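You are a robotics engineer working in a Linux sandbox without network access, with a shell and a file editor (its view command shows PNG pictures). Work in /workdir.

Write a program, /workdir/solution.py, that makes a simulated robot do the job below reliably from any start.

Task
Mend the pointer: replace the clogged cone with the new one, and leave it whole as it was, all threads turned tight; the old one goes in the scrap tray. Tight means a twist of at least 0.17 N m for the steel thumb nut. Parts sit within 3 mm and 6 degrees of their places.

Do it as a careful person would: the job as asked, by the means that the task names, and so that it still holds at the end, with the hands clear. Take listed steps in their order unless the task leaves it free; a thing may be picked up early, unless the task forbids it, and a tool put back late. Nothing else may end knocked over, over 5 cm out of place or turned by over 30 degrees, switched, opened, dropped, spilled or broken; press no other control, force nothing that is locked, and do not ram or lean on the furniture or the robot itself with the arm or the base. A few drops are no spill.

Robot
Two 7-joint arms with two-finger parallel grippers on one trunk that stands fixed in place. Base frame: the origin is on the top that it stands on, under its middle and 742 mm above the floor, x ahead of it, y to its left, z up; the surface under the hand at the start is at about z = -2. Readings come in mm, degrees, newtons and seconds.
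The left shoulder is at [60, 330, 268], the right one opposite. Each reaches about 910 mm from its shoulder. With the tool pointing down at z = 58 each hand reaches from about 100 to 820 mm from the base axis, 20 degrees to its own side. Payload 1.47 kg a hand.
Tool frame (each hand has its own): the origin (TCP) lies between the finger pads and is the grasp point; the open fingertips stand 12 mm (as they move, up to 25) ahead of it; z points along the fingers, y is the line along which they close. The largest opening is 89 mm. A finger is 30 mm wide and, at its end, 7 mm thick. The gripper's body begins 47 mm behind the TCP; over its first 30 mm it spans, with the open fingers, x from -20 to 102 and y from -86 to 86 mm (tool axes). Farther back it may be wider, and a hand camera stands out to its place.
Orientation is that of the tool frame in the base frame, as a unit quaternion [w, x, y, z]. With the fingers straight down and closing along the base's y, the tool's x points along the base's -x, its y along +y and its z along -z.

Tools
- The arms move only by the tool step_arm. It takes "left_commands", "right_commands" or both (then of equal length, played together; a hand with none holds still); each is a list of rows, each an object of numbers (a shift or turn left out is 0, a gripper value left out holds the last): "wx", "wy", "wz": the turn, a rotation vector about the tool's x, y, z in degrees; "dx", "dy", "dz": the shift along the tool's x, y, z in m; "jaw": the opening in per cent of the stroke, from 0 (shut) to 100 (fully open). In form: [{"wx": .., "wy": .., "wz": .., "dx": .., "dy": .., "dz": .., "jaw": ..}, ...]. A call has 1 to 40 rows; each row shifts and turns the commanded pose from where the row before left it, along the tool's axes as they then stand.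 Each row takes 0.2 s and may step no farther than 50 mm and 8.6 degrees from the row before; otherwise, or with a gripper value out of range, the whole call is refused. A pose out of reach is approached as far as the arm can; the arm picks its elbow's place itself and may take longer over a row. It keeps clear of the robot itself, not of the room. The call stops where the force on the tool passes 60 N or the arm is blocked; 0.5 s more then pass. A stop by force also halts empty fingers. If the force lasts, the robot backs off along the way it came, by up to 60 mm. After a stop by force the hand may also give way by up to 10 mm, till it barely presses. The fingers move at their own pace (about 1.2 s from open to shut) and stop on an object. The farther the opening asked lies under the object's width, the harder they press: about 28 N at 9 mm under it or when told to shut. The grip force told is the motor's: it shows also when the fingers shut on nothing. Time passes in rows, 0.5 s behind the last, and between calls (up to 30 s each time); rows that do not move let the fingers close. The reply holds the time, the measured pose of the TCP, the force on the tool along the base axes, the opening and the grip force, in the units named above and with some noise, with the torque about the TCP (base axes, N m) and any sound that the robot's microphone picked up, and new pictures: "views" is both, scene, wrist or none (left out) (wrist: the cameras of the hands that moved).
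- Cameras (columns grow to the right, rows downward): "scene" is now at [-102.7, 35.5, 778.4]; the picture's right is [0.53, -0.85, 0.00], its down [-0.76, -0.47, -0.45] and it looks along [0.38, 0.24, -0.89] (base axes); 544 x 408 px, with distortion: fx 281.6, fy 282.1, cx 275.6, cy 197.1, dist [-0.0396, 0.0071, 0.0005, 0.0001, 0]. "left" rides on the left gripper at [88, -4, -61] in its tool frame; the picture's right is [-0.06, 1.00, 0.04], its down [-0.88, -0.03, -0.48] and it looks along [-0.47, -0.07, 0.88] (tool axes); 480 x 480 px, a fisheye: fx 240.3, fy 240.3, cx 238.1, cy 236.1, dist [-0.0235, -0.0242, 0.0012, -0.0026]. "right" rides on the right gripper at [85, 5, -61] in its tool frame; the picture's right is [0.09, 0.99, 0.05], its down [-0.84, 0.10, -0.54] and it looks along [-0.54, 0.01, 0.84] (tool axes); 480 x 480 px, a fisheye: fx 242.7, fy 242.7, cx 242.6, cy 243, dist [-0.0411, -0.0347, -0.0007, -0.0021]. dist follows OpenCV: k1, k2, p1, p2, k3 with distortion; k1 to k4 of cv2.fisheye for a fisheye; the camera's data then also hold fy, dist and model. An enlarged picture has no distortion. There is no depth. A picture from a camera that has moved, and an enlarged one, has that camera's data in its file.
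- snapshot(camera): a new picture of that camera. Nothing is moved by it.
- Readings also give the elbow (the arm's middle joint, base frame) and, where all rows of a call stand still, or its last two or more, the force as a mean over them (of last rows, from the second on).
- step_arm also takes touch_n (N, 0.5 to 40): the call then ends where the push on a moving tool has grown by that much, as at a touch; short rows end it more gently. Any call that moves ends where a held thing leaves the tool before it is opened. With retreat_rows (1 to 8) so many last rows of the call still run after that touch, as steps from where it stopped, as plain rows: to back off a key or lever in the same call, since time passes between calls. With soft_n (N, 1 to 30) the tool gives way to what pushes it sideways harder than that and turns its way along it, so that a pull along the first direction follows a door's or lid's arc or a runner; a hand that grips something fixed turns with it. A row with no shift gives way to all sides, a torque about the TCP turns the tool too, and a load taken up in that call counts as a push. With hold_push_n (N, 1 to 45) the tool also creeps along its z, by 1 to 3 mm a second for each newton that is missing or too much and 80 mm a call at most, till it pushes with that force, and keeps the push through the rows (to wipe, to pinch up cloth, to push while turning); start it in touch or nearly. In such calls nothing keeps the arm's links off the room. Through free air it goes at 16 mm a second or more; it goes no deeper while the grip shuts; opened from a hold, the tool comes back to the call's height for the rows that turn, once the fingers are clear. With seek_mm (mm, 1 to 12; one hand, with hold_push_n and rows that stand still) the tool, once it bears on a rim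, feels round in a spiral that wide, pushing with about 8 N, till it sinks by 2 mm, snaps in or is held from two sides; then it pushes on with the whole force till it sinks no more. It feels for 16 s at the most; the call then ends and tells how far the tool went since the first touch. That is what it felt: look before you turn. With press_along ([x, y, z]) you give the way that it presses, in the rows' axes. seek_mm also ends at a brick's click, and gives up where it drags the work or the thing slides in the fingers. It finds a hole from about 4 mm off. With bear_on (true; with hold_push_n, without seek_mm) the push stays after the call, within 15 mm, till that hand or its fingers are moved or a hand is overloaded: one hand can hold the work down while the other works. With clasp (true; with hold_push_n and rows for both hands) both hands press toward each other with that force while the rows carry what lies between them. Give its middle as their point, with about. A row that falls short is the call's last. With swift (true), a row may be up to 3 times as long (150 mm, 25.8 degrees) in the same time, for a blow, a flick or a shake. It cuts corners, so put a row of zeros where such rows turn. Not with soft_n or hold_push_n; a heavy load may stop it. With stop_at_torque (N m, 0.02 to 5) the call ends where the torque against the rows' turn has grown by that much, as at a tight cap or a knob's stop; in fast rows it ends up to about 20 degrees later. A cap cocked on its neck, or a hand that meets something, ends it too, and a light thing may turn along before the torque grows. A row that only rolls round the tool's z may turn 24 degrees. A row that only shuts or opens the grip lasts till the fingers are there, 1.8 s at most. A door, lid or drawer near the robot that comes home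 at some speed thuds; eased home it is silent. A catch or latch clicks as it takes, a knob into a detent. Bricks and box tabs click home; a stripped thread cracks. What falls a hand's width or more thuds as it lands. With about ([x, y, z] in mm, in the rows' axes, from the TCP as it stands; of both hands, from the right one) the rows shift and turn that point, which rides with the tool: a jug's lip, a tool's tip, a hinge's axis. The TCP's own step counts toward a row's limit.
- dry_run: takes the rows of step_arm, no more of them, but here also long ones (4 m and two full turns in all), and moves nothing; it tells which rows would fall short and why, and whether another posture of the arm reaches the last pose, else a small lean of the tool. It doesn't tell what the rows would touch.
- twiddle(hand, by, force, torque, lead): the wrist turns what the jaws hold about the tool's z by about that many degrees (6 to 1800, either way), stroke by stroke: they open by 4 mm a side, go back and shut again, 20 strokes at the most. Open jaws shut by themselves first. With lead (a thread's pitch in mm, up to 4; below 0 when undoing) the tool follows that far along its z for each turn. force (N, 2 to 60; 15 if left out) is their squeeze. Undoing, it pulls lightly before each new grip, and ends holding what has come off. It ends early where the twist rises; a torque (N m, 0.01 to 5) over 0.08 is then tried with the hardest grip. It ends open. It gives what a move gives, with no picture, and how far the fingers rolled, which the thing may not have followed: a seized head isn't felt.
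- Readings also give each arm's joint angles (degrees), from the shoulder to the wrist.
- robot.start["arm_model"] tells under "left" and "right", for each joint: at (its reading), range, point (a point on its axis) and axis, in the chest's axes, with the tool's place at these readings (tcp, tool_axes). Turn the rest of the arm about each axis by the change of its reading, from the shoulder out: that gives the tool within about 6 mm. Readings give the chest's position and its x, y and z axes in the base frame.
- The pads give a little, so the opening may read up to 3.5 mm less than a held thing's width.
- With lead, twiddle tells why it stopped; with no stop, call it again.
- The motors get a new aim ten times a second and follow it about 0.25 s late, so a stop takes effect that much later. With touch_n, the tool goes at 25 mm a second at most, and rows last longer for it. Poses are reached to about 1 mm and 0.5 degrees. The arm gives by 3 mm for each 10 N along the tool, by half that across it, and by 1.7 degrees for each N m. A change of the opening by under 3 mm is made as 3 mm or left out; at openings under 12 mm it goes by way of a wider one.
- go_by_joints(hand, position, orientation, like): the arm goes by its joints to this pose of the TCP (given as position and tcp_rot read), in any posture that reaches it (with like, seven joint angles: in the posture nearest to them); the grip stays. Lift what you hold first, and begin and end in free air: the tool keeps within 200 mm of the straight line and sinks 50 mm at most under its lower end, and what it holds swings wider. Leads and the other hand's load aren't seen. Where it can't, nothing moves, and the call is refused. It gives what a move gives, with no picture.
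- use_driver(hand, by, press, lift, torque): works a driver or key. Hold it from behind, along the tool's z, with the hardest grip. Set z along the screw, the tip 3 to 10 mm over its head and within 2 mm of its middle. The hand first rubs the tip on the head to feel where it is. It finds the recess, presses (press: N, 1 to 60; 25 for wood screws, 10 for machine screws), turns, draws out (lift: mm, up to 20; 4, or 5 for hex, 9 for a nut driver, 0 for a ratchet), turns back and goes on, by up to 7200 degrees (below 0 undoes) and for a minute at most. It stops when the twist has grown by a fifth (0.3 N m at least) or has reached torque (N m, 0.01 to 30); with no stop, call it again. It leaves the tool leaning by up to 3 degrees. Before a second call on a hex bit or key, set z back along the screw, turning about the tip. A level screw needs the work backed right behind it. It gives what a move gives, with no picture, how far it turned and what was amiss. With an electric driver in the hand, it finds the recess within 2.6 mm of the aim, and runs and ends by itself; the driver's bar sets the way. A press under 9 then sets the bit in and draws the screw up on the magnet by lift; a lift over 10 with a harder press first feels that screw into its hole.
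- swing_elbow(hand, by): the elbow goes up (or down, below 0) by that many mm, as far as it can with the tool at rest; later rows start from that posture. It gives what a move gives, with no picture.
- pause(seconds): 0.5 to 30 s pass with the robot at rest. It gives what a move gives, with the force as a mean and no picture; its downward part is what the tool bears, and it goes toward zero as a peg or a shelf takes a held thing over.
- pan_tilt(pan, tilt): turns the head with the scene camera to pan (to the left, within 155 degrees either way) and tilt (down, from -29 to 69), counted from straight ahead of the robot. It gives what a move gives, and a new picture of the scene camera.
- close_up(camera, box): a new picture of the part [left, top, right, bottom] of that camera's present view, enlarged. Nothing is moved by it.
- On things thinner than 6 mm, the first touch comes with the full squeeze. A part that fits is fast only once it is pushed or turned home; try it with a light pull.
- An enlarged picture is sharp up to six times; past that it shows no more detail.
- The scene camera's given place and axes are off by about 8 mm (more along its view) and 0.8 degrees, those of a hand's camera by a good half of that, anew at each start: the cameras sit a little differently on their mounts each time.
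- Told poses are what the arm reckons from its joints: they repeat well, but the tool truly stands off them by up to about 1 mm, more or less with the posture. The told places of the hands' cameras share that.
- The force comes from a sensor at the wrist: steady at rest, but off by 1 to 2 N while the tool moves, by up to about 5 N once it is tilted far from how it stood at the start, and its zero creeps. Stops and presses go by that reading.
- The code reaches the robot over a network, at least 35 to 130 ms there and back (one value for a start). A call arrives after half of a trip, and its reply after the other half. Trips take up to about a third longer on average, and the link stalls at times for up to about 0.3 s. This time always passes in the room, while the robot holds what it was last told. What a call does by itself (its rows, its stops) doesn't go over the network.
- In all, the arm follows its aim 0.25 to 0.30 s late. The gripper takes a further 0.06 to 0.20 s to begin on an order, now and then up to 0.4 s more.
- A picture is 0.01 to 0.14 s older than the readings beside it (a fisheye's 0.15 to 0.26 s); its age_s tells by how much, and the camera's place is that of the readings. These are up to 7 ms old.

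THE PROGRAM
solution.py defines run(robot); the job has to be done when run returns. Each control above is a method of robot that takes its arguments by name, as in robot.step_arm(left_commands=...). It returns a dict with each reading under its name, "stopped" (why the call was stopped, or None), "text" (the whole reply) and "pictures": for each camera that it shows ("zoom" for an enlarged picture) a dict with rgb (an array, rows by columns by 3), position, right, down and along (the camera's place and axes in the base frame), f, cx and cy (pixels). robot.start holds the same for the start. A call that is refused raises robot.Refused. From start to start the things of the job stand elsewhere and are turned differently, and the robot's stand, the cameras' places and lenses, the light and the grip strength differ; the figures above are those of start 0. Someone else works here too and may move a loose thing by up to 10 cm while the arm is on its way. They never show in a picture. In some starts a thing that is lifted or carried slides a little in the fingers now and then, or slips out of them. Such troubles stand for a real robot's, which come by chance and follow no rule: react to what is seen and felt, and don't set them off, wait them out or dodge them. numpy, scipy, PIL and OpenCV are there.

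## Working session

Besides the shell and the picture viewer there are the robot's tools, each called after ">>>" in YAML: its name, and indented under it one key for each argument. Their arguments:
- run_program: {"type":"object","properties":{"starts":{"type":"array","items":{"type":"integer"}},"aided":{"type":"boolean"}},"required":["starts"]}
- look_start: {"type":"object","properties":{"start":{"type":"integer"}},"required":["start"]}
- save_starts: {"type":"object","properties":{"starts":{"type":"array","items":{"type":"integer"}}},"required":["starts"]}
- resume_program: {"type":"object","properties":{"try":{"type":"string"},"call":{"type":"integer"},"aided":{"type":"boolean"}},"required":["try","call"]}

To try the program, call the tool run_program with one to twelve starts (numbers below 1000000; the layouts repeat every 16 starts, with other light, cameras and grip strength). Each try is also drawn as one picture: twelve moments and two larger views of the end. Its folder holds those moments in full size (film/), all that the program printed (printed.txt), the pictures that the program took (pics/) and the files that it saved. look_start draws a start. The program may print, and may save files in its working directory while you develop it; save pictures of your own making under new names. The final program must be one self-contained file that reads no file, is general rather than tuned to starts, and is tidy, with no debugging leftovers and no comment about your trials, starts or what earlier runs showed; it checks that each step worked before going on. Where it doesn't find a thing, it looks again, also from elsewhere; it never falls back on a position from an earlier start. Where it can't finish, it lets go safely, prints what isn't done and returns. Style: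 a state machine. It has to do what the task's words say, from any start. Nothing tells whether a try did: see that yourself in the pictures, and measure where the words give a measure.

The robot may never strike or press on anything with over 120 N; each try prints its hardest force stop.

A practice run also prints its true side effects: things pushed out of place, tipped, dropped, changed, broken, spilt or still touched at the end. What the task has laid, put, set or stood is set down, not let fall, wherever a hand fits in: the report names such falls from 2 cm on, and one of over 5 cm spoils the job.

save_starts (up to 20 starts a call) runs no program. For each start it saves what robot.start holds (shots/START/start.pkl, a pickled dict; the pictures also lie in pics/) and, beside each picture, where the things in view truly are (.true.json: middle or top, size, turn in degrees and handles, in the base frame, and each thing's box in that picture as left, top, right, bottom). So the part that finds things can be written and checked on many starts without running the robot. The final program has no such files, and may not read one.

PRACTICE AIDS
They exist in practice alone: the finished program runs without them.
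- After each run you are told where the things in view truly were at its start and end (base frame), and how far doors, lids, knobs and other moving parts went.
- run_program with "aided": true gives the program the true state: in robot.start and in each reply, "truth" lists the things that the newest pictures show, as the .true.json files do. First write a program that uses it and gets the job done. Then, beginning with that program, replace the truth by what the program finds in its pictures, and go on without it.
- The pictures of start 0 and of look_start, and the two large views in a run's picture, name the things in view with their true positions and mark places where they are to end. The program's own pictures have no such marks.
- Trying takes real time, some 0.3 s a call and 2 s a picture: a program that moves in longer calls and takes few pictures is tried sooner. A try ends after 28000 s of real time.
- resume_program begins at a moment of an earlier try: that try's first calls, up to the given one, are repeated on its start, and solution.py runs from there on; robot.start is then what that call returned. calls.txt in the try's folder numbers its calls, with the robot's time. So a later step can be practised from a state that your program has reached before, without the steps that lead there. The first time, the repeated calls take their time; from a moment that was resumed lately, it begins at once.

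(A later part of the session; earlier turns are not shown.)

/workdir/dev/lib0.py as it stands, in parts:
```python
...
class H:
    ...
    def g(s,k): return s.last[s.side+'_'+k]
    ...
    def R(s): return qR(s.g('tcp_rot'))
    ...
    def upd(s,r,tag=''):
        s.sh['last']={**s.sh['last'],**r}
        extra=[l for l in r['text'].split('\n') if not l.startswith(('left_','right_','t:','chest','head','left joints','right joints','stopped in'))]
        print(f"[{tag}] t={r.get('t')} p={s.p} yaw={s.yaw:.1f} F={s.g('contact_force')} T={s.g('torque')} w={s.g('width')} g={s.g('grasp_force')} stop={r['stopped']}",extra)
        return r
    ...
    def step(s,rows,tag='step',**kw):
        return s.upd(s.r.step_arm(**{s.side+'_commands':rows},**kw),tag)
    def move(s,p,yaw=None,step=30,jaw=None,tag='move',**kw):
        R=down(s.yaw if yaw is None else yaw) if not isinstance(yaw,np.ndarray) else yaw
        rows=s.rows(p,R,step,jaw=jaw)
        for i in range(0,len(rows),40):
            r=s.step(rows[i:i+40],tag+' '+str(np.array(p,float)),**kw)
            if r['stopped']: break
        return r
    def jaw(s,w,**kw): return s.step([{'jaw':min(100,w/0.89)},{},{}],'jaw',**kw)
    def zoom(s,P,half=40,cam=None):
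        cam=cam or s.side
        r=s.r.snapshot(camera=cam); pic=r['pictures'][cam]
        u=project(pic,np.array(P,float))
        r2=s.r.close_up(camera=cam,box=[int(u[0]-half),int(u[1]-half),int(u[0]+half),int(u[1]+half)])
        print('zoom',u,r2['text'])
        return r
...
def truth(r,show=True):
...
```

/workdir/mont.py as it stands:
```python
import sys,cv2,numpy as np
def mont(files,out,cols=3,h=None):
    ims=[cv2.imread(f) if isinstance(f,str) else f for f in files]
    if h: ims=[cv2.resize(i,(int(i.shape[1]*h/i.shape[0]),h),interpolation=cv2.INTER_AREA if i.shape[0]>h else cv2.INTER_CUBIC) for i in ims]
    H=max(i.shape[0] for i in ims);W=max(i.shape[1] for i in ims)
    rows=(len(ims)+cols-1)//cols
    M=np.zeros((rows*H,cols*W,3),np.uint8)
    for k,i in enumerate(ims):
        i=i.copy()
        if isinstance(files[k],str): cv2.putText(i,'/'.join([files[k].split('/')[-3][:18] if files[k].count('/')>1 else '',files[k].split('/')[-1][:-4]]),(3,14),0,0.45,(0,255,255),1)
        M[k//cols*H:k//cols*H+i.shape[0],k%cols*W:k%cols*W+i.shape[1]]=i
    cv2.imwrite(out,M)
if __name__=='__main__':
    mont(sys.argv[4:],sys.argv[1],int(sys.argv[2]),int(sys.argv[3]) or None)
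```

```bash
cd /workdir; d=$(ls -d runs/* | tail -1); grep -v -e 'new cone' -e 'scrap' $d/printed.txt | cut -c1-260; python3 mont.py /tmp/m.png 3 0 $d/pics/*zoom*.png $(ls $d/pics/*scene*.png | tail -1)
```

```text
    TRUE pointer hood [286.0, 278.0, 64.0] [54.0, 54.0, 90.0] -79.0 0 [19.0, 109.0] {}
    TRUE pointer base [286.0, 278.0, 41.0] [96.0, 96.0, 87.0] -79.0 0 [-2.0, 85.0] {}
[move [286.   194.75 160.75]] t=2.8 p=[286.1 194.4 160.9] yaw=-0.1 F=[1.4, -0.3, 1.5] T=[-0.13, 0.16, 0.16] w=0.0 g=20.4 stop=None []
[2.8, 24.0, 69.5, 131.3, 56.2, -3.8, -175.2]
[move [286.   224.75  52.75]] t=5.2 p=[285.6 224.7  52.6] yaw=-0.1 F=[1.7, -0.4, 1.3] T=[-0.09, 0.18, 0.18] w=0.0 g=20.6 stop=None []
zoom [217.13 272.24] 3.04 times; it has an f, cx and cy of its own
[move [286.   224.75  32.75]] t=9.4 p=[285.6 224.5  38.4] yaw=0.4 F=[1.6, -1.1, 1.7] T=[-0.09, 0.17, 0.17] w=0.0 g=20.3 stop=stopped in row 17 (right hand): the force on the tool changed by as much as was asked; the commanded pose now lies on the row's line, a
[move [286. 318. 200.]] t=12.5 p=[285.7 317.2 199.1] yaw=-90.2 F=[-0.2, -0.1, -0.1] T=[0.01, -0.02, -0.01] w=88.8 g=0.0 stop=None []
zoom [257.48 256.36] 3.72 times; it has an f, cx and cy of its own
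[move [286. 278. 150.]] t=14.0 p=[286.3 279.  150.9] yaw=-90.0 F=[0.1, 0.1, 0.2] T=[-0.02, 0.02, 0.0] w=88.8 g=0.1 stop=None []
[move [286. 278.  92.]] t=15.4 p=[285.6 277.2  92.2] yaw=-90.0 F=[0.0, 0.1, 0.0] T=[-0.02, 0.0, -0.01] w=88.8 g=0.1 stop=None []
[-6.2, -39.9, 24.4, 173.1, 22.1, 46.4, 87.4]
[jaw] t=17.5 p=[285.2 277.1  92.3] yaw=-90.0 F=[-1.8, -0.2, 0.5] T=[0.01, 0.01, -0.01] w=52.8 g=28.1 stop=None []
[step] t=20.1 p=[285.7 224.5  38.3] yaw=0.6 F=[-1.3, -12.6, 24.7] T=[0.0, 0.38, 0.25] w=0.0 g=20.8 stop=None []
    TRUE pointer hood [286.0, 278.0, 64.0] [54.0, 54.0, 90.0] -79.0 0 [19.0, 109.0] {}
    TRUE pointer base [286.0, 278.0, 41.0] [96.0, 96.0, 87.0] -79.0 0 [-2.0, 85.0] {}
[step] t=21.0 p=[285.4 277.7  92.3] yaw=-90.0 F=[-1.9, -1.2, 0.0] T=[-0.02, -0.03, -0.05] w=52.8 g=28.1 stop=None []
    TRUE pointer hood [286.0, 278.0, 64.0] [54.0, 54.0, 90.0] -79.0 0 [19.0, 109.0] {}
    TRUE pointer base [286.0, 278.0, 41.0] [96.0, 96.0, 87.0] -79.0 0 [-2.0, 85.0] {}
   R [285.9 225.   38.3] [-1.1, -11.4, 23.9]
[step] t=21.9 p=[285.6 277.8  92.2] yaw=-90.0 F=[-2.5, -0.7, -0.5] T=[-0.01, 0.0, -0.04] w=52.8 g=28.7 stop=None []
    TRUE pointer hood [286.0, 278.0, 64.0] [54.0, 54.0, 90.0] -79.0 0 [19.0, 109.0] {}
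    TRUE pointer base [286.0, 278.0, 41.0] [96.0, 96.0, 87.0] -79.0 0 [-2.0, 85.0] {}
   R [285.9 225.   38.3] [-1.0, -11.6, 24.2]
[step] t=22.7 p=[285.5 277.9  92.3] yaw=-89.8 F=[1.3, 2.8, -6.3] T=[0.02, -0.06, 0.0] w=52.8 g=27.8 stop=None []
    TRUE pointer hood [286.0, 278.0, 64.0] [54.0, 54.0, 90.0] -79.0 0 [19.0, 109.0] {}
    TRUE pointer base [286.0, 278.0, 41.0] [96.0, 96.0, 87.0] -79.0 0 [-2.0, 85.0] {}
   R [285.8 225.4  38.2] [-0.9, -11.1, 24.3]
[step] t=23.6 p=[285.5 278.   92.3] yaw=-89.8 F=[2.2, 2.3, -9.0] T=[0.02, -0.11, 0.02] w=52.8 g=27.5 stop=None []
    TRUE pointer hood [286.0, 278.0, 64.0] [54.0, 54.0, 90.0] -79.0 0 [19.0, 109.0] {}
    TRUE pointer base [286.0, 278.0, 41.0] [96.0, 96.0, 87.0] -79.0 0 [-2.0, 85.0] {}
   R [285.8 225.4  38.1] [-0.9, -11.2, 23.8]
[step] t=24.5 p=[285.3 278.1  92.3] yaw=-89.8 F=[3.3, 1.8, -11.9] T=[0.04, -0.14, 0.07] w=52.8 g=27.4 stop=None []
    TRUE pointer hood [286.0, 279.0, 64.0] [54.0, 54.0, 90.0] -79.0 0 [19.0, 109.0] {}
    TRUE pointer base [286.0, 279.0, 41.0] [96.0, 96.0, 87.0] -79.0 0 [-2.0, 85.0] {}
   R [285.8 225.6  38.1] [-0.6, -10.3, 23.4]
[step] t=25.3 p=[284.7 278.3  92.2] yaw=-89.7 F=[3.8, 2.2, -14.0] T=[0.06, -0.21, 0.09] w=52.8 g=28.2 stop=None []
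    TRUE pointer hood [285.0, 279.0, 64.0] [54.0, 54.0, 90.0] -79.0 0 [19.0, 109.0] {}
    TRUE pointer base [285.0, 279.0, 41.0] [96.0, 96.0, 87.0] -79.0 0 [-2.0, 85.0] {}
   R [285.7 225.9  38. ] [-1.0, -9.5, 23.2]
[step] t=26.2 p=[284.6 278.4  92.3] yaw=-89.8 F=[3.6, 2.3, -14.0] T=[0.07, -0.22, 0.07] w=52.8 g=27.7 stop=None []
    TRUE pointer hood [285.0, 279.0, 64.0] [54.0, 54.0, 90.0] -79.0 0 [19.0, 109.0] {}
    TRUE pointer base [285.0, 279.0, 41.0] [96.0, 96.0, 87.0] -78.0 0 [-2.0, 85.0] {}
   R [285.6 225.9  38. ] [-0.9, -9.7, 23.5]
[step] t=27.1 p=[284.6 278.7  92.3] yaw=-89.8 F=[2.3, 2.0, -15.6] T=[0.05, -0.26, 0.05] w=52.8 g=28.1 stop=None []
    TRUE pointer hood [285.0, 279.0, 64.0] [54.0, 54.0, 90.0] -79.0 0 [19.0, 109.0] {}
    TRUE pointer base [285.0, 279.0, 42.0] [96.0, 96.0, 87.0] -78.0 0 [-2.0, 85.0] {}
   R [285.6 226.2  38. ] [-1.0, -10.2, 25.2]
[step] t=27.9 p=[286.1 277.1 100.7] yaw=-90.0 F=[-0.1, 0.0, -0.2] T=[0.01, 0.0, -0.01] w=52.8 g=27.6 stop=None ['heard: pop']
    TRUE pointer hood [286.0, 278.0, 73.0] [54.0, 54.0, 90.0] -79.0 0 [27.0, 118.0] {}
    TRUE pointer base [285.0, 280.0, 41.0] [96.0, 96.0, 87.0] -78.0 0 [-2.0, 85.0] {}
   R [285.7 226.2  37.8] [-0.9, -10.1, 24.7]
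zoom [230.68 288.26] 2.99 times; it has an f, cx and cy of its own
[move [286. 278. 190.]] t=30.6 p=[285.8 278.1 190. ] yaw=-89.8 F=[-0.1, -0.4, -0.2] T=[0.05, -0.02, 0.0] w=52.8 g=27.5 stop=None []
zoom [258.4  220.67] 3.13 times; it has an f, cx and cy of its own
    TRUE clamp collar [285.0, 280.0, 64.0] [23.0, 22.0, 14.0] -78.0 0 [57.0, 72.0] {}
    TRUE pointer hood [286.0, 279.0, 162.0] [54.0, 54.0, 90.0] -79.0 1 [117.0, 208.0] {}
    TRUE clogged cone [285.0, 280.0, 42.0] [36.0, 36.0, 31.0] -78.0 0 [27.0, 57.0] {}
    TRUE pointer base [285.0, 280.0, 41.0] [96.0, 96.0, 87.0] -78.0 0 [-2.0, 85.0] {}
zoom [313.84 295.48] 1.75 times; it has an f, cx and cy of its own
```

View /tmp/m.png

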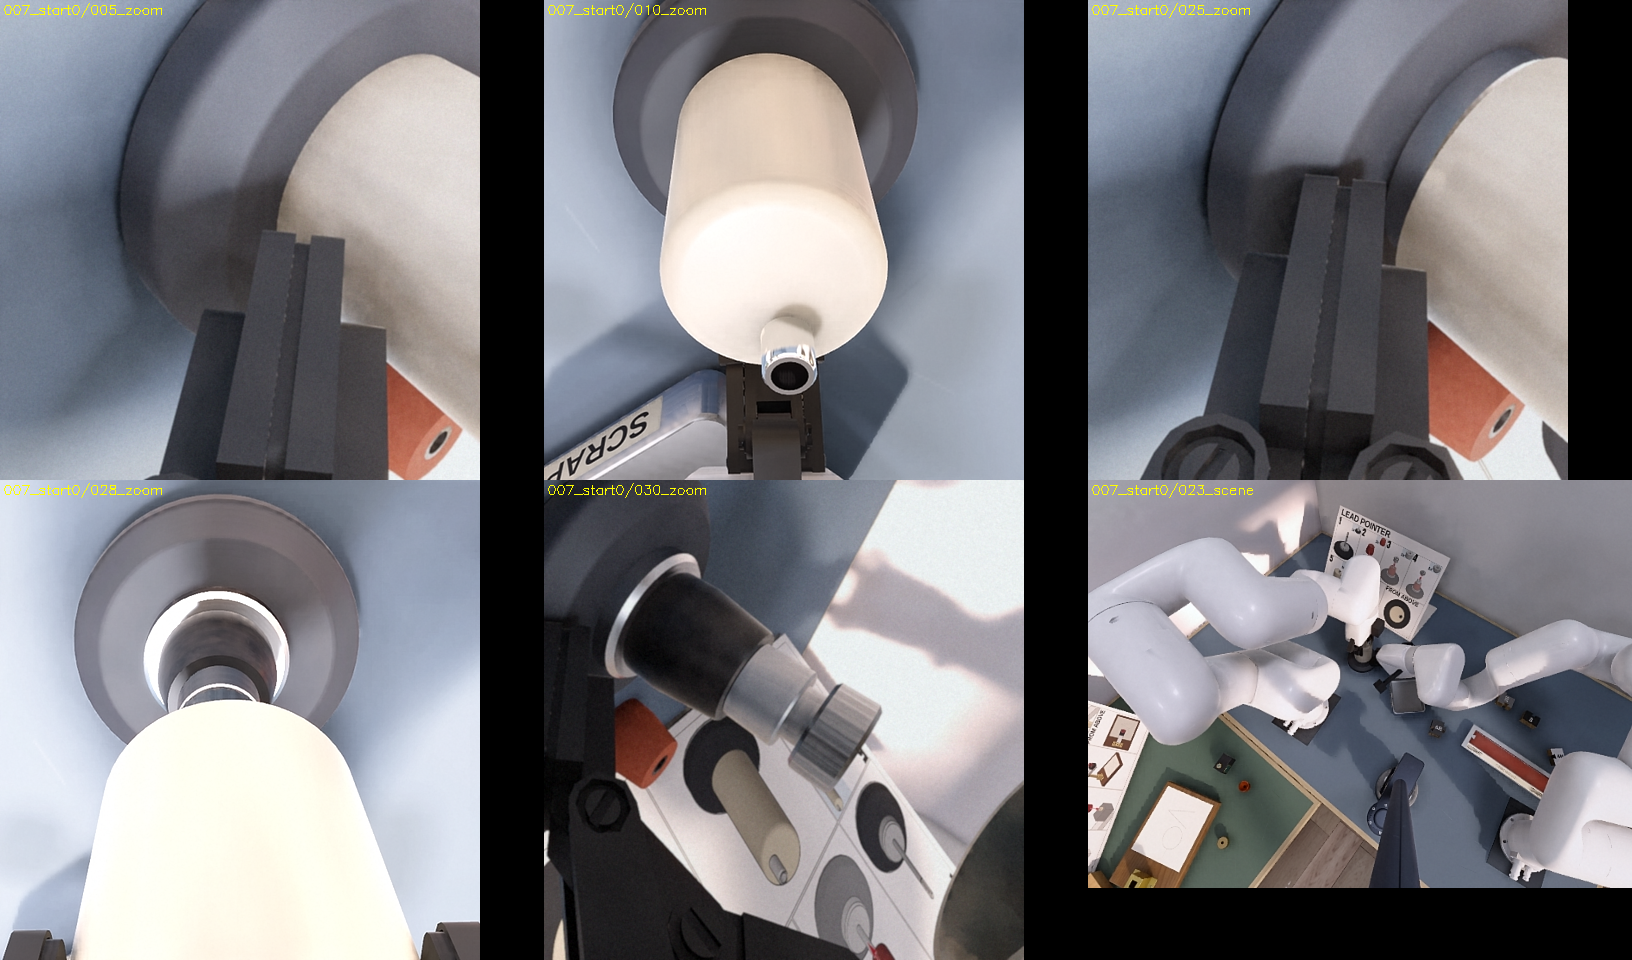

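```bash
cd /workdir; cat > dev/e1.py <<'E'
def run(robot):
    sh={'last':robot.start}; L=H(robot,'left',sh); R=H(robot,'right',sh)
    L.upd(robot.pause(seconds=0.5))
    x,y=285.3,279.6
    L.move([290,460,190],-90)
    L.move([290,460,82],-90)
    L.move([290,460,60],-90,step=1,touch_n=2)
    L.jaw(80)
    L.move([290,460,170],-90)
    truth(L.zoom([290,460,50],60))
    L.move([x,y,150],-90,jaw=45)
    truth(L.zoom([x,y,60],60))
    L.zoom([x,y,80],35)
    L.move([x,y,102.5],-90,step=10)
    L.zoom([x,y,75],50)
    L.jaw(10)
    R.zoom([x,y,75],50)
    print('   R',R.p,R.g('contact_force'))
    for i in range(8):
        r=L.step([{'wz':-1}]*3+[{}]*2,views='wrist'); truth(r)
    r=robot.twiddle(hand='left',by=-720,force=15,lead=-1.0); L.upd(r,'tw'); print(r['text'])
    truth(R.zoom([x,y,75],50))
E
cat dev/lib0.py dev/e1.py > solution.py
```

```text
(no output)
```

>>> resume_program:
  try: "007_start0"
  call: 28
  aided: true

```text
start 0: the program ran to its end; ended at 123 s after 30 calls; force stops 0; side effects: lp base is still touched; picture: runs/008_start0/film.png
truly, at the start (base frame, mm): new cone middle [395.0, 312.0, 13.0], turned -89.0 degrees; pointer hood middle [286.0, 278.0, 64.0], turned -79.0 degrees; scrap tray top [244.0, 101.0, 2.0], turned -144.0 degrees; leaflet middle [533.0, 368.0, 122.0], turned -96.0 degrees; tone block middle [346.0, -69.0, 8.0], turned -69.0 degrees; tone block middle [387.0, -159.0, 8.0], turned 0.0 degrees; scrap tray middle [244.0, 101.0, 11.0], turned -144.0 degrees; tone block middle [202.0, -23.0, 8.0], turned -79.0 degrees; tone block middle [368.0, -241.0, 8.0], turned 175.0 degrees; pointer base middle [286.0, 278.0, 41.0], turned -79.0 degrees; tone scale frame middle [218.0, -230.0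, 5.0], turned -96.0 degrees
truly, at the end (base frame, mm): new cone middle [395.0, 312.0, 13.0], turned -89.0 degrees; clamp collar middle [286.0, 285.0, 64.0], turned -79.0 degrees; steel thumb nut middle [286.0, 285.0, 82.0], turned -51.0 degrees; pointer hood middle [290.0, 461.0, 43.0], turned -79.0 degrees; clogged cone middle [286.0, 285.0, 42.0], turned -79.0 degrees; scrap tray top [244.0, 101.0, 2.0], turned -144.0 degrees; pointer base middle [286.0, 285.0, 41.0], turned -79.0 degrees; scrap tray middle [244.0, 101.0, 11.0], turned -144.0 degrees; leaflet middle [533.0, 368.0, 122.0], turned -96.0 degrees; tone block middle [202.0, -23.0, 8.0], turned -79.0 degrees; tone block middle [387.0, -159.0, 8.0], turned 0.0 degrees
0] {}
    TRUE scrap tray [244.0, 101.0, 11.0] [117.0, 92.0, 27.0] -144.0 0 [-2.0, 25.0] {}
[step] t=62.8 p=[285.5 280.7 102.7] yaw=-66.3 F=[-0.1, 0.3, 0.2] T=[0.02, 0.04, -0.02] w=24.4 g=27.9 stop=None []
    TRUE new cone [395.0, 312.0, 13.0] [36.0, 36.0, 31.0] -89.0 0 [-2.0, 29.0] {}
    TRUE clamp collar [285.0, 281.0, 64.0] [23.0, 22.0, 14.0] -78.0 0 [57.0, 72.0] {}
    TRUE steel thumb nut [285.0, 281.0, 79.0] [25.0, 25.0, 15.0] -53.0 0 [72.0, 87.0] {}
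    TRUE pointer hood [290.0, 461.0, 43.0] [54.0, 54.0, 90.0] -79.0 0 [-2.0, 88.0] {}
    TRUE clogged cone [285.0, 281.0, 42.0] [36.0, 36.0, 31.0] -78.0 0 [27.0, 57.0] {}
    TRUE pointer base [285.0, 281.0, 41.0] [96.0, 96.0, 87.0] -78.0 0 [-2.0, 85.0] {}
    TRUE scrap tray [244.0, 101.0, 11.0] [117.0, 92.0, 27.0] -144.0 0 [-2.0, 25.0] {}
[tw] t=122.9 p=[285.2 285.5 104.7] yaw=-65.9 F=[0.1, -0.2, 0.3] T=[0.01, 0.02, 0.0] w=37.6 g=0.1 stop=None ['fingers rolled: -720.0', 'strokes: 5']
t: 122.9
left_position: [285.2, 285.5, 104.7]
left_tcp_rot: [0.006, 0.544, 0.839, -0.002]
left_contact_force: [0.1, -0.2, 0.3]
left_mean force: [0.12, -0.09, 0.16]
left_torque: [0.01, 0.02, 0.0]
left_width: 37.6
left_grasp_force: 0.1
left_joint angles: [-11.6, -45.1, 27.9, 172.6, 25.8, 51.4, 106.3]
left_elbow: [-105.9, 271.0, 507.9]
right_position: [288.6, 224.4, 31.8]
right_tcp_rot: [0.001, -0.003, 0.921, 0.39]
right_contact_force: [1.9, -11.4, 23.6]
right_mean force: [2.12, -11.5, 23.83]
right_still pressing with: 25
right_torque: [0.02, 0.39, 0.23]
right_width: 0.0
right_grasp_force: 20.5
right_joint angles: [17.4, 50.9, 50.9, 127.7, 13.9, -22.5, -152.1]
right_elbow: [285.2, -217.0, 427.2]
chest position: [0.2, 0.1, 268.2]
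chest axes: [[1.0, 0.0, 0.0002], [0.0, 1.0, 0.0002], [-0.0002, -0.0002, 1.0]]
head pan, tilt: [31.8, 63.4]
fingers rolled: -720.0
strokes: 5
zoom [366.26 319.16] 2.45 times; it has an f, cx and cy of its own
    TRUE new cone [395.0, 312.0, 13.0] [36.0, 36.0, 31.0] -89.0 0 [-2.0, 29.0] {}
    TRUE clamp collar [286.0, 285.0, 64.0] [23.0, 22.0, 14.0] -79.0 0 [57.0, 72.0] {}
    TRUE steel thumb nut [286.0, 285.0, 82.0] [25.0, 25.0, 15.0] -51.0 0 [74.0, 89.0] {}
    TRUE pointer hood [290.0, 461.0, 43.0] [54.0, 54.0, 90.0] -79.0 0 [-2.0, 88.0] {}
    TRUE clogged cone [286.0, 285.0, 42.0] [36.0, 36.0, 31.0] -79.0 0 [27.0, 57.0] {}
    TRUE pointer base [286.0, 285.0, 41.0] [96.0, 96.0, 87.0] -79.0 0 [-2.0, 85.0] {}
    TRUE scrap tray [244.0, 101.0, 11.0] [117.0, 92.0, 27.0] -144.0 0 [-2.0, 25.0] {}
```

```bash
cd /workdir; d=$(ls -d runs/* | tail -1); grep -v -e 'new cone' -e 'scrap' -e 'TRUE cl' -e 'TRUE pointer hood' -e '^left_' -e '^right_' $d/printed.txt | cut -c1-260; python3 mont.py /tmp/m.png 3 0 $d/pics/*zoom*.png
```

```text
[] t=32.2 p=[285.8 278.2 190.1] yaw=-89.8 F=[-0.2, -0.2, -0.4] T=[0.02, -0.03, 0.0] w=52.8 g=27.8 stop=None []
[move [290. 460. 190.]] t=34.3 p=[290.9 460.6 190.5] yaw=-89.9 F=[0.1, -0.1, -0.2] T=[0.01, 0.0, 0.0] w=52.8 g=28.1 stop=None []
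[move [290. 460.  82.]] t=35.8 p=[289.2 459.5  82.2] yaw=-90.0 F=[0.1, -0.1, 0.0] T=[0.01, 0.0, 0.01] w=52.8 g=27.4 stop=None []
[move [290. 460.  60.]] t=39.1 p=[289.5 459.4  71.5] yaw=-90.0 F=[-0.1, -0.5, 0.3] T=[-0.01, 0.0, 0.0] w=52.8 g=28.2 stop=stopped in row 14 (left hand): the force on the tool changed by as much as was asked; the commanded pose now lies on the row's line, as fa
[jaw] t=41.0 p=[289.5 459.4  71.6] yaw=-90.0 F=[0.1, -0.2, -0.2] T=[0.03, 0.01, -0.01] w=80.0 g=0.1 stop=None []
[move [290. 460. 170.]] t=42.5 p=[289.8 461.  170.6] yaw=-90.0 F=[-0.1, -0.2, -0.1] T=[0.02, -0.01, 0.0] w=80.0 g=0.0 stop=None []
zoom [257.89 226.22] 3.74 times; it has an f, cx and cy of its own
    TRUE steel thumb nut [285.0, 280.0, 79.0] [25.0, 25.0, 15.0] -78.0 0 [72.0, 87.0] {}
    TRUE pointer base [285.0, 280.0, 41.0] [96.0, 96.0, 87.0] -78.0 0 [-2.0, 85.0] {}
[move [285.3 279.6 150. ]] t=44.9 p=[285.6 278.4 149.2] yaw=-89.9 F=[0.4, -0.3, 0.0] T=[0.03, 0.04, 0.0] w=44.8 g=0.0 stop=None []
zoom [259.96 242.86] 3.74 times; it has an f, cx and cy of its own
    TRUE steel thumb nut [285.0, 280.0, 79.0] [25.0, 25.0, 15.0] -78.0 0 [72.0, 87.0] {}
    TRUE pointer base [285.0, 280.0, 41.0] [96.0, 96.0, 87.0] -78.0 0 [-2.0, 85.0] {}
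zoom [260.71 258.29] 6.61 times; it has an f, cx and cy of its own
[move [285.3 279.6 102.5]] t=47.0 p=[285.6 280.2 102.5] yaw=-89.8 F=[0.0, -0.1, 0.1] T=[0.01, -0.01, 0.0] w=44.8 g=0.1 stop=None []
zoom [262.07 304.87] 4.10 times; it has an f, cx and cy of its own
[jaw] t=49.1 p=[285.  280.2 102.6] yaw=-89.8 F=[-2.5, 0.1, 0.2] T=[0.04, 0.03, -0.04] w=24.4 g=28.4 stop=None []
zoom [357.94 317.56] 2.70 times; it has an f, cx and cy of its own
   R [287.2 224.5  35.8] [0.1, -12.7, 24.2]
[step] t=51.0 p=[285.  280.3 102.7] yaw=-87.2 F=[-1.0, 0.4, 0.1] T=[0.06, -0.12, -0.07] w=24.4 g=27.9 stop=None []
    TRUE steel thumb nut [285.0, 281.0, 79.0] [25.0, 25.0, 15.0] -75.0 0 [72.0, 87.0] {}
    TRUE pointer base [285.0, 281.0, 41.0] [96.0, 96.0, 87.0] -78.0 0 [-2.0, 85.0] {}
[step] t=52.7 p=[285.1 280.4 102.6] yaw=-84.3 F=[-0.8, 0.5, 0.2] T=[0.05, -0.13, -0.07] w=24.4 g=27.9 stop=None []
    TRUE steel thumb nut [285.0, 281.0, 79.0] [25.0, 25.0, 15.0] -72.0 0 [72.0, 87.0] {}
    TRUE pointer base [285.0, 281.0, 41.0] [96.0, 96.0, 87.0] -78.0 0 [-2.0, 85.0] {}
[step] t=54.3 p=[285.1 280.5 102.6] yaw=-81.2 F=[-0.9, 2.9, 0.9] T=[0.02, 0.13, -0.03] w=24.4 g=27.7 stop=None []
    TRUE steel thumb nut [285.0, 281.0, 79.0] [25.0, 25.0, 15.0] -69.0 0 [72.0, 87.0] {}
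    TRUE pointer base [285.0, 281.0, 41.0] [96.0, 96.0, 87.0] -78.0 0 [-2.0, 85.0] {}
[step] t=56.0 p=[285.2 280.4 102.7] yaw=-78.1 F=[-1.9, 2.7, 0.8] T=[0.08, 0.03, -0.02] w=24.4 g=27.9 stop=None []
    TRUE steel thumb nut [285.0, 281.0, 79.0] [25.0, 25.0, 15.0] -66.0 0 [72.0, 87.0] {}
    TRUE pointer base [285.0, 281.0, 41.0] [96.0, 96.0, 87.0] -78.0 0 [-2.0, 85.0] {}
[step] t=57.8 p=[285.3 280.5 102.7] yaw=-75.0 F=[-1.3, 3.4, 0.9] T=[0.07, 0.02, 0.0] w=24.4 g=27.7 stop=None []
    TRUE steel thumb nut [285.0, 281.0, 79.0] [25.0, 25.0, 15.0] -63.0 0 [72.0, 87.0] {}
    TRUE pointer base [285.0, 281.0, 41.0] [96.0, 96.0, 87.0] -78.0 0 [-2.0, 85.0] {}
[step] t=59.5 p=[285.4 280.5 102.7] yaw=-72.2 F=[-1.6, 2.7, 0.9] T=[0.1, 0.0, -0.03] w=24.4 g=27.9 stop=None []
    TRUE steel thumb nut [285.0, 281.0, 79.0] [25.0, 25.0, 15.0] -60.0 0 [72.0, 87.0] {}
    TRUE pointer base [285.0, 281.0, 41.0] [96.0, 96.0, 87.0] -78.0 0 [-2.0, 85.0] {}
[step] t=61.1 p=[285.5 280.6 102.7] yaw=-69.0 F=[-1.1, 3.1, 0.6] T=[0.04, 0.13, -0.01] w=24.4 g=27.8 stop=None []
    TRUE steel thumb nut [285.0, 281.0, 79.0] [25.0, 25.0, 15.0] -56.0 0 [72.0, 87.0] {}
    TRUE pointer base [285.0, 281.0, 41.0] [96.0, 96.0, 87.0] -78.0 0 [-2.0, 85.0] {}
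[step] t=62.8 p=[285.5 280.7 102.7] yaw=-66.3 F=[-0.1, 0.3, 0.2] T=[0.02, 0.04, -0.02] w=24.4 g=27.9 stop=None []
    TRUE steel thumb nut [285.0, 281.0, 79.0] [25.0, 25.0, 15.0] -53.0 0 [72.0, 87.0] {}
    TRUE pointer base [285.0, 281.0, 41.0] [96.0, 96.0, 87.0] -78.0 0 [-2.0, 85.0] {}
[tw] t=122.9 p=[285.2 285.5 104.7] yaw=-65.9 F=[0.1, -0.2, 0.3] T=[0.01, 0.02, 0.0] w=37.6 g=0.1 stop=None ['fingers rolled: -720.0', 'strokes: 5']
t: 122.9
chest position: [0.2, 0.1, 268.2]
chest axes: [[1.0, 0.0, 0.0002], [0.0, 1.0, 0.0002], [-0.0002, -0.0002, 1.0]]
head pan, tilt: [31.8, 63.4]
fingers rolled: -720.0
strokes: 5
zoom [366.26 319.16] 2.45 times; it has an f, cx and cy of its own
    TRUE steel thumb nut [286.0, 285.0, 82.0] [25.0, 25.0, 15.0] -51.0 0 [74.0, 89.0] {}
    TRUE pointer base [286.0, 285.0, 41.0] [96.0, 96.0, 87.0] -79.0 0 [-2.0, 85.0] {}
```

View /tmp/m.png

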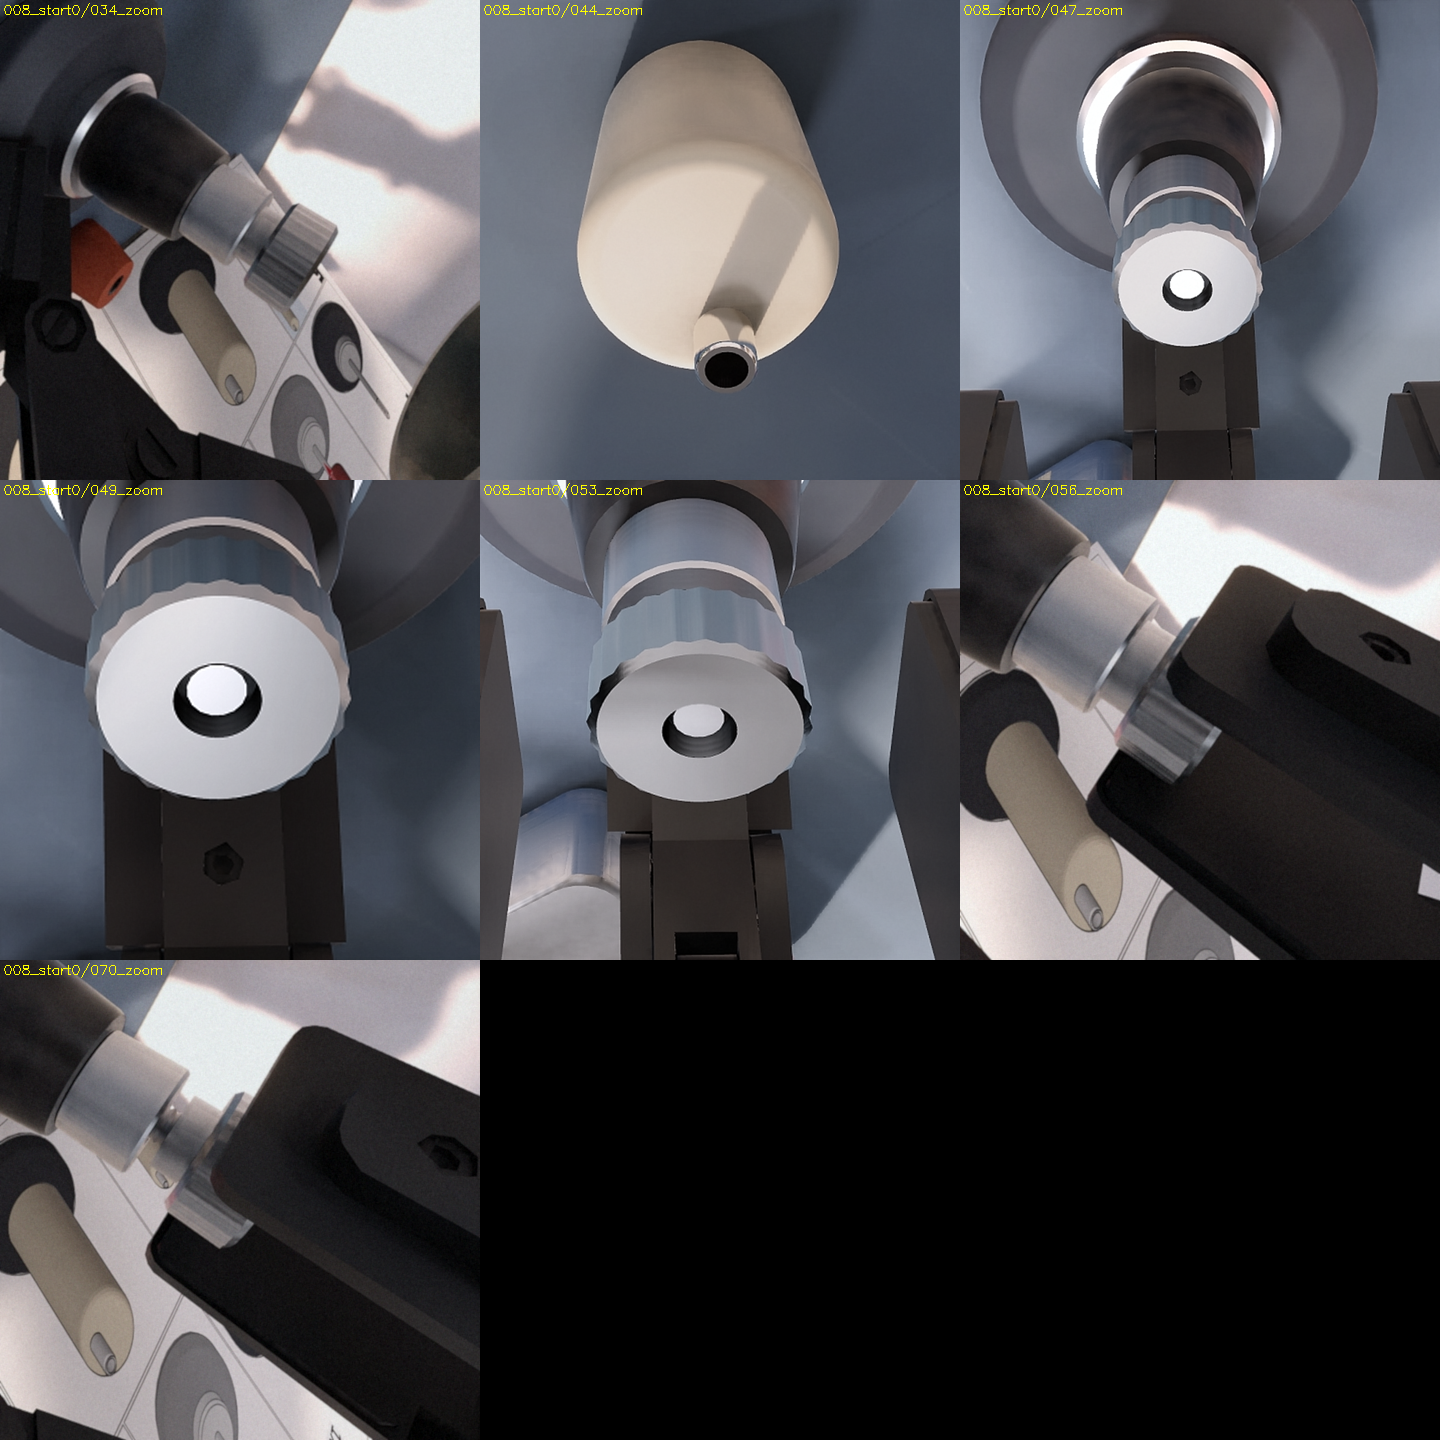

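```bash
cd /workdir; python3 - <<'E'
s=open('dev/lib0.py').read()
s=s.replace("stop={r['stopped']}\"","stop={(r['stopped'] or '')[:90]}\"")
s+='''
def tr(r,*names):
    T=truth(r,False)
    print('    TRUE',[(n,t['centre'],t['yaw'],t['tilt'],t['foot_top_z']) for n,t in T.items() if any(k in n for k in names)])
    return T
def fine(h,p,yaw,**kw):
    h.move(p,yaw,**kw)
    for i in range(3):
        if np.linalg.norm(h.p-p)<0.35: break
        h.move(h.p+0.8*(np.array(p)-h.p),yaw,tag='fine')
'''
open('dev/lib0.py','w').write(s)
E
cat > dev/e1.py <<'E'
def run(robot):
    sh={'last':robot.start}; L=H(robot,'left',sh); R=H(robot,'right',sh)
    L.upd(robot.pause(seconds=0.5))
    R.move(R.p+[0,-30,40],R.R)
    R.move(R.p+[0,-60,30],R.R)
    for i in range(3):
        r=robot.twiddle(hand='left',by=-1800,force=15,lead=-1.25); L.upd(r,'tw'); print(r['stopped'])
        tr(R.zoom([286,285,75],50),'nut','base')
        if L.g('width')<28: break
    x,y,z=L.p
    L.move([x,y,z+20],step=5); tr(L.zoom([x,y,z-5],70),'nut','base')
    L.move([360,400,135],-90); L.move([360,400,36],-90); L.move([360,400,20],-90,step=1,touch_n=2); L.jaw(45); L.move([360,400,100]); tr(L.zoom([360,400,10],40),'nut','base')
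    L.move([360,400,135],-90); L.move([x,y,135],-90);  tr(L.zoom([x,y,75],50),'collar','base')
    fine(L,[x,y,86],-90,step=10); L.jaw(15); L.move([x,y,130],step=4); tr(L.zoom([x,y,95],70),'collar','base')
    L.move([360,470,135],-90); L.move([360,470,34],-90); L.move([360,470,20],-90,step=1,touch_n=2); L.jaw(55); L.move([360,470,100]); tr(L.zoom([360,470,10],40),'collar')
    L.move([360,470,135],-90); L.move([x,y,135],-90);  tr(L.zoom([x,y,65],50),'clog','base')
    fine(L,[x,y,54],-90,step=10); L.jaw(28); L.move([x,y,130],step=4); tr(L.zoom([x,y,95],70),'clog','base')
    L.move([290,540,135],-90); L.move([290,540,34],-90); L.move([290,540,15],-90,step=1,touch_n=2); L.jaw(55); L.move([290,540,135]); tr(L.zoom([290,540,10],40),'clog')
    L.move([x,y,135],-90);  tr(L.zoom([x,y,55],60),'base')
E
cat dev/lib0.py dev/e1.py > solution.py; tail -1 runs/008_start0/calls.txt
```

```text
58 123.2 s close_up
```

>>> resume_program:
  try: "008_start0"
  call: 58
  aided: true

```text
start 0: the program ran to its end; ended at 308 s after 60 calls; force stops 0; side effects: none; picture: runs/009_start0/film.png
truly, at the start (base frame, mm): new cone middle [395.0, 312.0, 13.0], turned -89.0 degrees; pointer hood middle [286.0, 278.0, 64.0], turned -79.0 degrees; scrap tray top [244.0, 101.0, 2.0], turned -144.0 degrees; leaflet middle [533.0, 368.0, 122.0], turned -96.0 degrees; tone block middle [346.0, -69.0, 8.0], turned -69.0 degrees; tone block middle [387.0, -159.0, 8.0], turned 0.0 degrees; scrap tray middle [244.0, 101.0, 11.0], turned -144.0 degrees; tone block middle [202.0, -23.0, 8.0], turned -79.0 degrees; tone block middle [368.0, -241.0, 8.0], turned 175.0 degrees; pointer base middle [286.0, 278.0, 41.0], turned -79.0 degrees; tone scale frame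 middle [218.0, -230.0, 5.0], turned -96.0 degrees
truly, at the end (base frame, mm): new cone middle [395.0, 312.0, 13.0], turned -89.0 degrees; clamp collar middle [361.0, 471.0, 5.0], turned -81.0 degrees; steel thumb nut middle [361.0, 401.0, 6.0], turned -75.0 degrees; pointer hood middle [278.0, 460.0, 43.0], turned -78.0 degrees; scrap tray top [244.0, 101.0, 2.0], turned -144.0 degrees; scrap tray middle [244.0, 101.0, 11.0], turned -144.0 degrees; pointer base middle [286.0, 284.0, 41.0], turned -79.0 degrees; tone block middle [202.0, -23.0, 8.0], turned -79.0 degrees; tone block middle [346.0, -69.0, 8.0], turned -69.0 degrees; leaflet middle [533.0, 368.0, 122.0], turned -96.0 degrees; tone block middle [387.0, -159.0, 8.0], turned 0.0 degrees; tone scale frame middle [218.0, -230.0, 5.0], turned -96.0 degrees; tone block middle [368.0, -241.0, 8.0], turned 175.0 degrees
.3] T=[0.0, 0.04, -0.01] w=54.8 g=0.1 stop= []
[move [285.7 283.7 135. ]] t=283.6 p=[285.1 283.8 133.6] yaw=-90.2 F=[0.1, 0.2, 0.2] T=[-0.04, 0.02, -0.01] w=54.8 g=0.1 stop= []
zoom [260.86 260.69] 4.51 times; it has an f, cx and cy of its own
    TRUE [('clogged cone', [286.0, 284.0, 42.0], -79.0, 0, [27.0, 57.0]), ('pointer base', [286.0, 284.0, 41.0], -79.0, 0, [-2.0, 85.0])]
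[move [285.7 283.7  54. ]] t=286.1 p=[285.8 283.3  54.2] yaw=-89.7 F=[-0.1, -0.1, 0.2] T=[0.01, -0.01, -0.01] w=54.8 g=0.1 stop= []
[fine [285.72 283.62  54.04]] t=286.9 p=[286.1 283.1  54.5] yaw=-90.2 F=[-0.2, 0.0, 0.4] T=[-0.01, -0.03, 0.0] w=54.8 g=0.0 stop= []
[fine [285.78 283.58  54.1 ]] t=287.8 p=[285.2 284.   53.4] yaw=-90.2 F=[-0.3, 0.0, 0.3] T=[-0.01, -0.04, -0.01] w=54.8 g=0.0 stop= []
[fine [285.6  283.76  53.88]] t=288.7 p=[286.5 284.4  54.5] yaw=-89.7 F=[-0.2, 0.1, 0.4] T=[-0.03, -0.03, 0.0] w=54.8 g=0.0 stop= []
[jaw] t=290.5 p=[286.4 284.1  54.3] yaw=-89.7 F=[-0.3, 0.1, 0.4] T=[-0.03, -0.03, -0.01] w=35.6 g=19.4 stop= []
[move [285.7 283.7 130. ]] t=295.0 p=[286.6 284.1 130.8] yaw=-89.7 F=[-0.1, 0.1, -0.2] T=[-0.02, -0.01, -0.01] w=35.6 g=19.0 stop= []
zoom [260.4  294.82] 2.89 times; it has an f, cx and cy of its own
    TRUE [('clogged cone', [287.0, 284.0, 118.0], -78.0, 0, [103.0, 134.0]), ('pointer base', [286.0, 284.0, 41.0], -79.0, 0, [-2.0, 85.0])]
[move [290. 540. 135.]] t=297.9 p=[289.5 540.1 133.9] yaw=-90.2 F=[-0.3, 0.1, 0.1] T=[-0.02, -0.05, 0.0] w=35.6 g=19.2 stop= []
[move [290. 540.  34.]] t=299.3 p=[290.6 540.6  34.2] yaw=-90.2 F=[-0.1, 0.0, 0.2] T=[-0.01, -0.03, -0.01] w=35.6 g=19.1 stop= []
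[move [290. 540.  15.]] t=302.2 p=[290.5 540.3  25.8] yaw=-89.8 F=[-0.2, 0.1, 0.4] T=[-0.03, -0.04, -0.01] w=35.6 g=19.5 stop=stopped in row 11 (left hand): the force on the tool changed by as much as was asked; the  []
[jaw] t=303.8 p=[290.6 540.3  25.7] yaw=-89.8 F=[-0.3, 0.2, 0.2] T=[-0.05, -0.05, -0.01] w=54.8 g=0.0 stop= []
[move [290. 540. 135.]] t=305.3 p=[289.7 539.4 134.6] yaw=-89.8 F=[-0.3, 0.2, 0.0] T=[-0.04, -0.04, -0.01] w=54.8 g=0.1 stop= []
zoom [257.94 223.21] 5.78 times; it has an f, cx and cy of its own
    TRUE [('clogged cone', [291.0, 541.0, 13.0], -78.0, 0, [-2.0, 29.0])]
[move [285.7 283.7 135. ]] t=308.2 p=[285.  283.3 135. ] yaw=-90.1 F=[-0.2, -0.1, 0.2] T=[0.0, -0.03, -0.02] w=54.8 g=0.1 stop= []
zoom [261.33 250.92] 3.72 times; it has an f, cx and cy of its own
    TRUE [('pointer base', [286.0, 284.0, 41.0], -79.0, 0, [-2.0, 85.0])]
```

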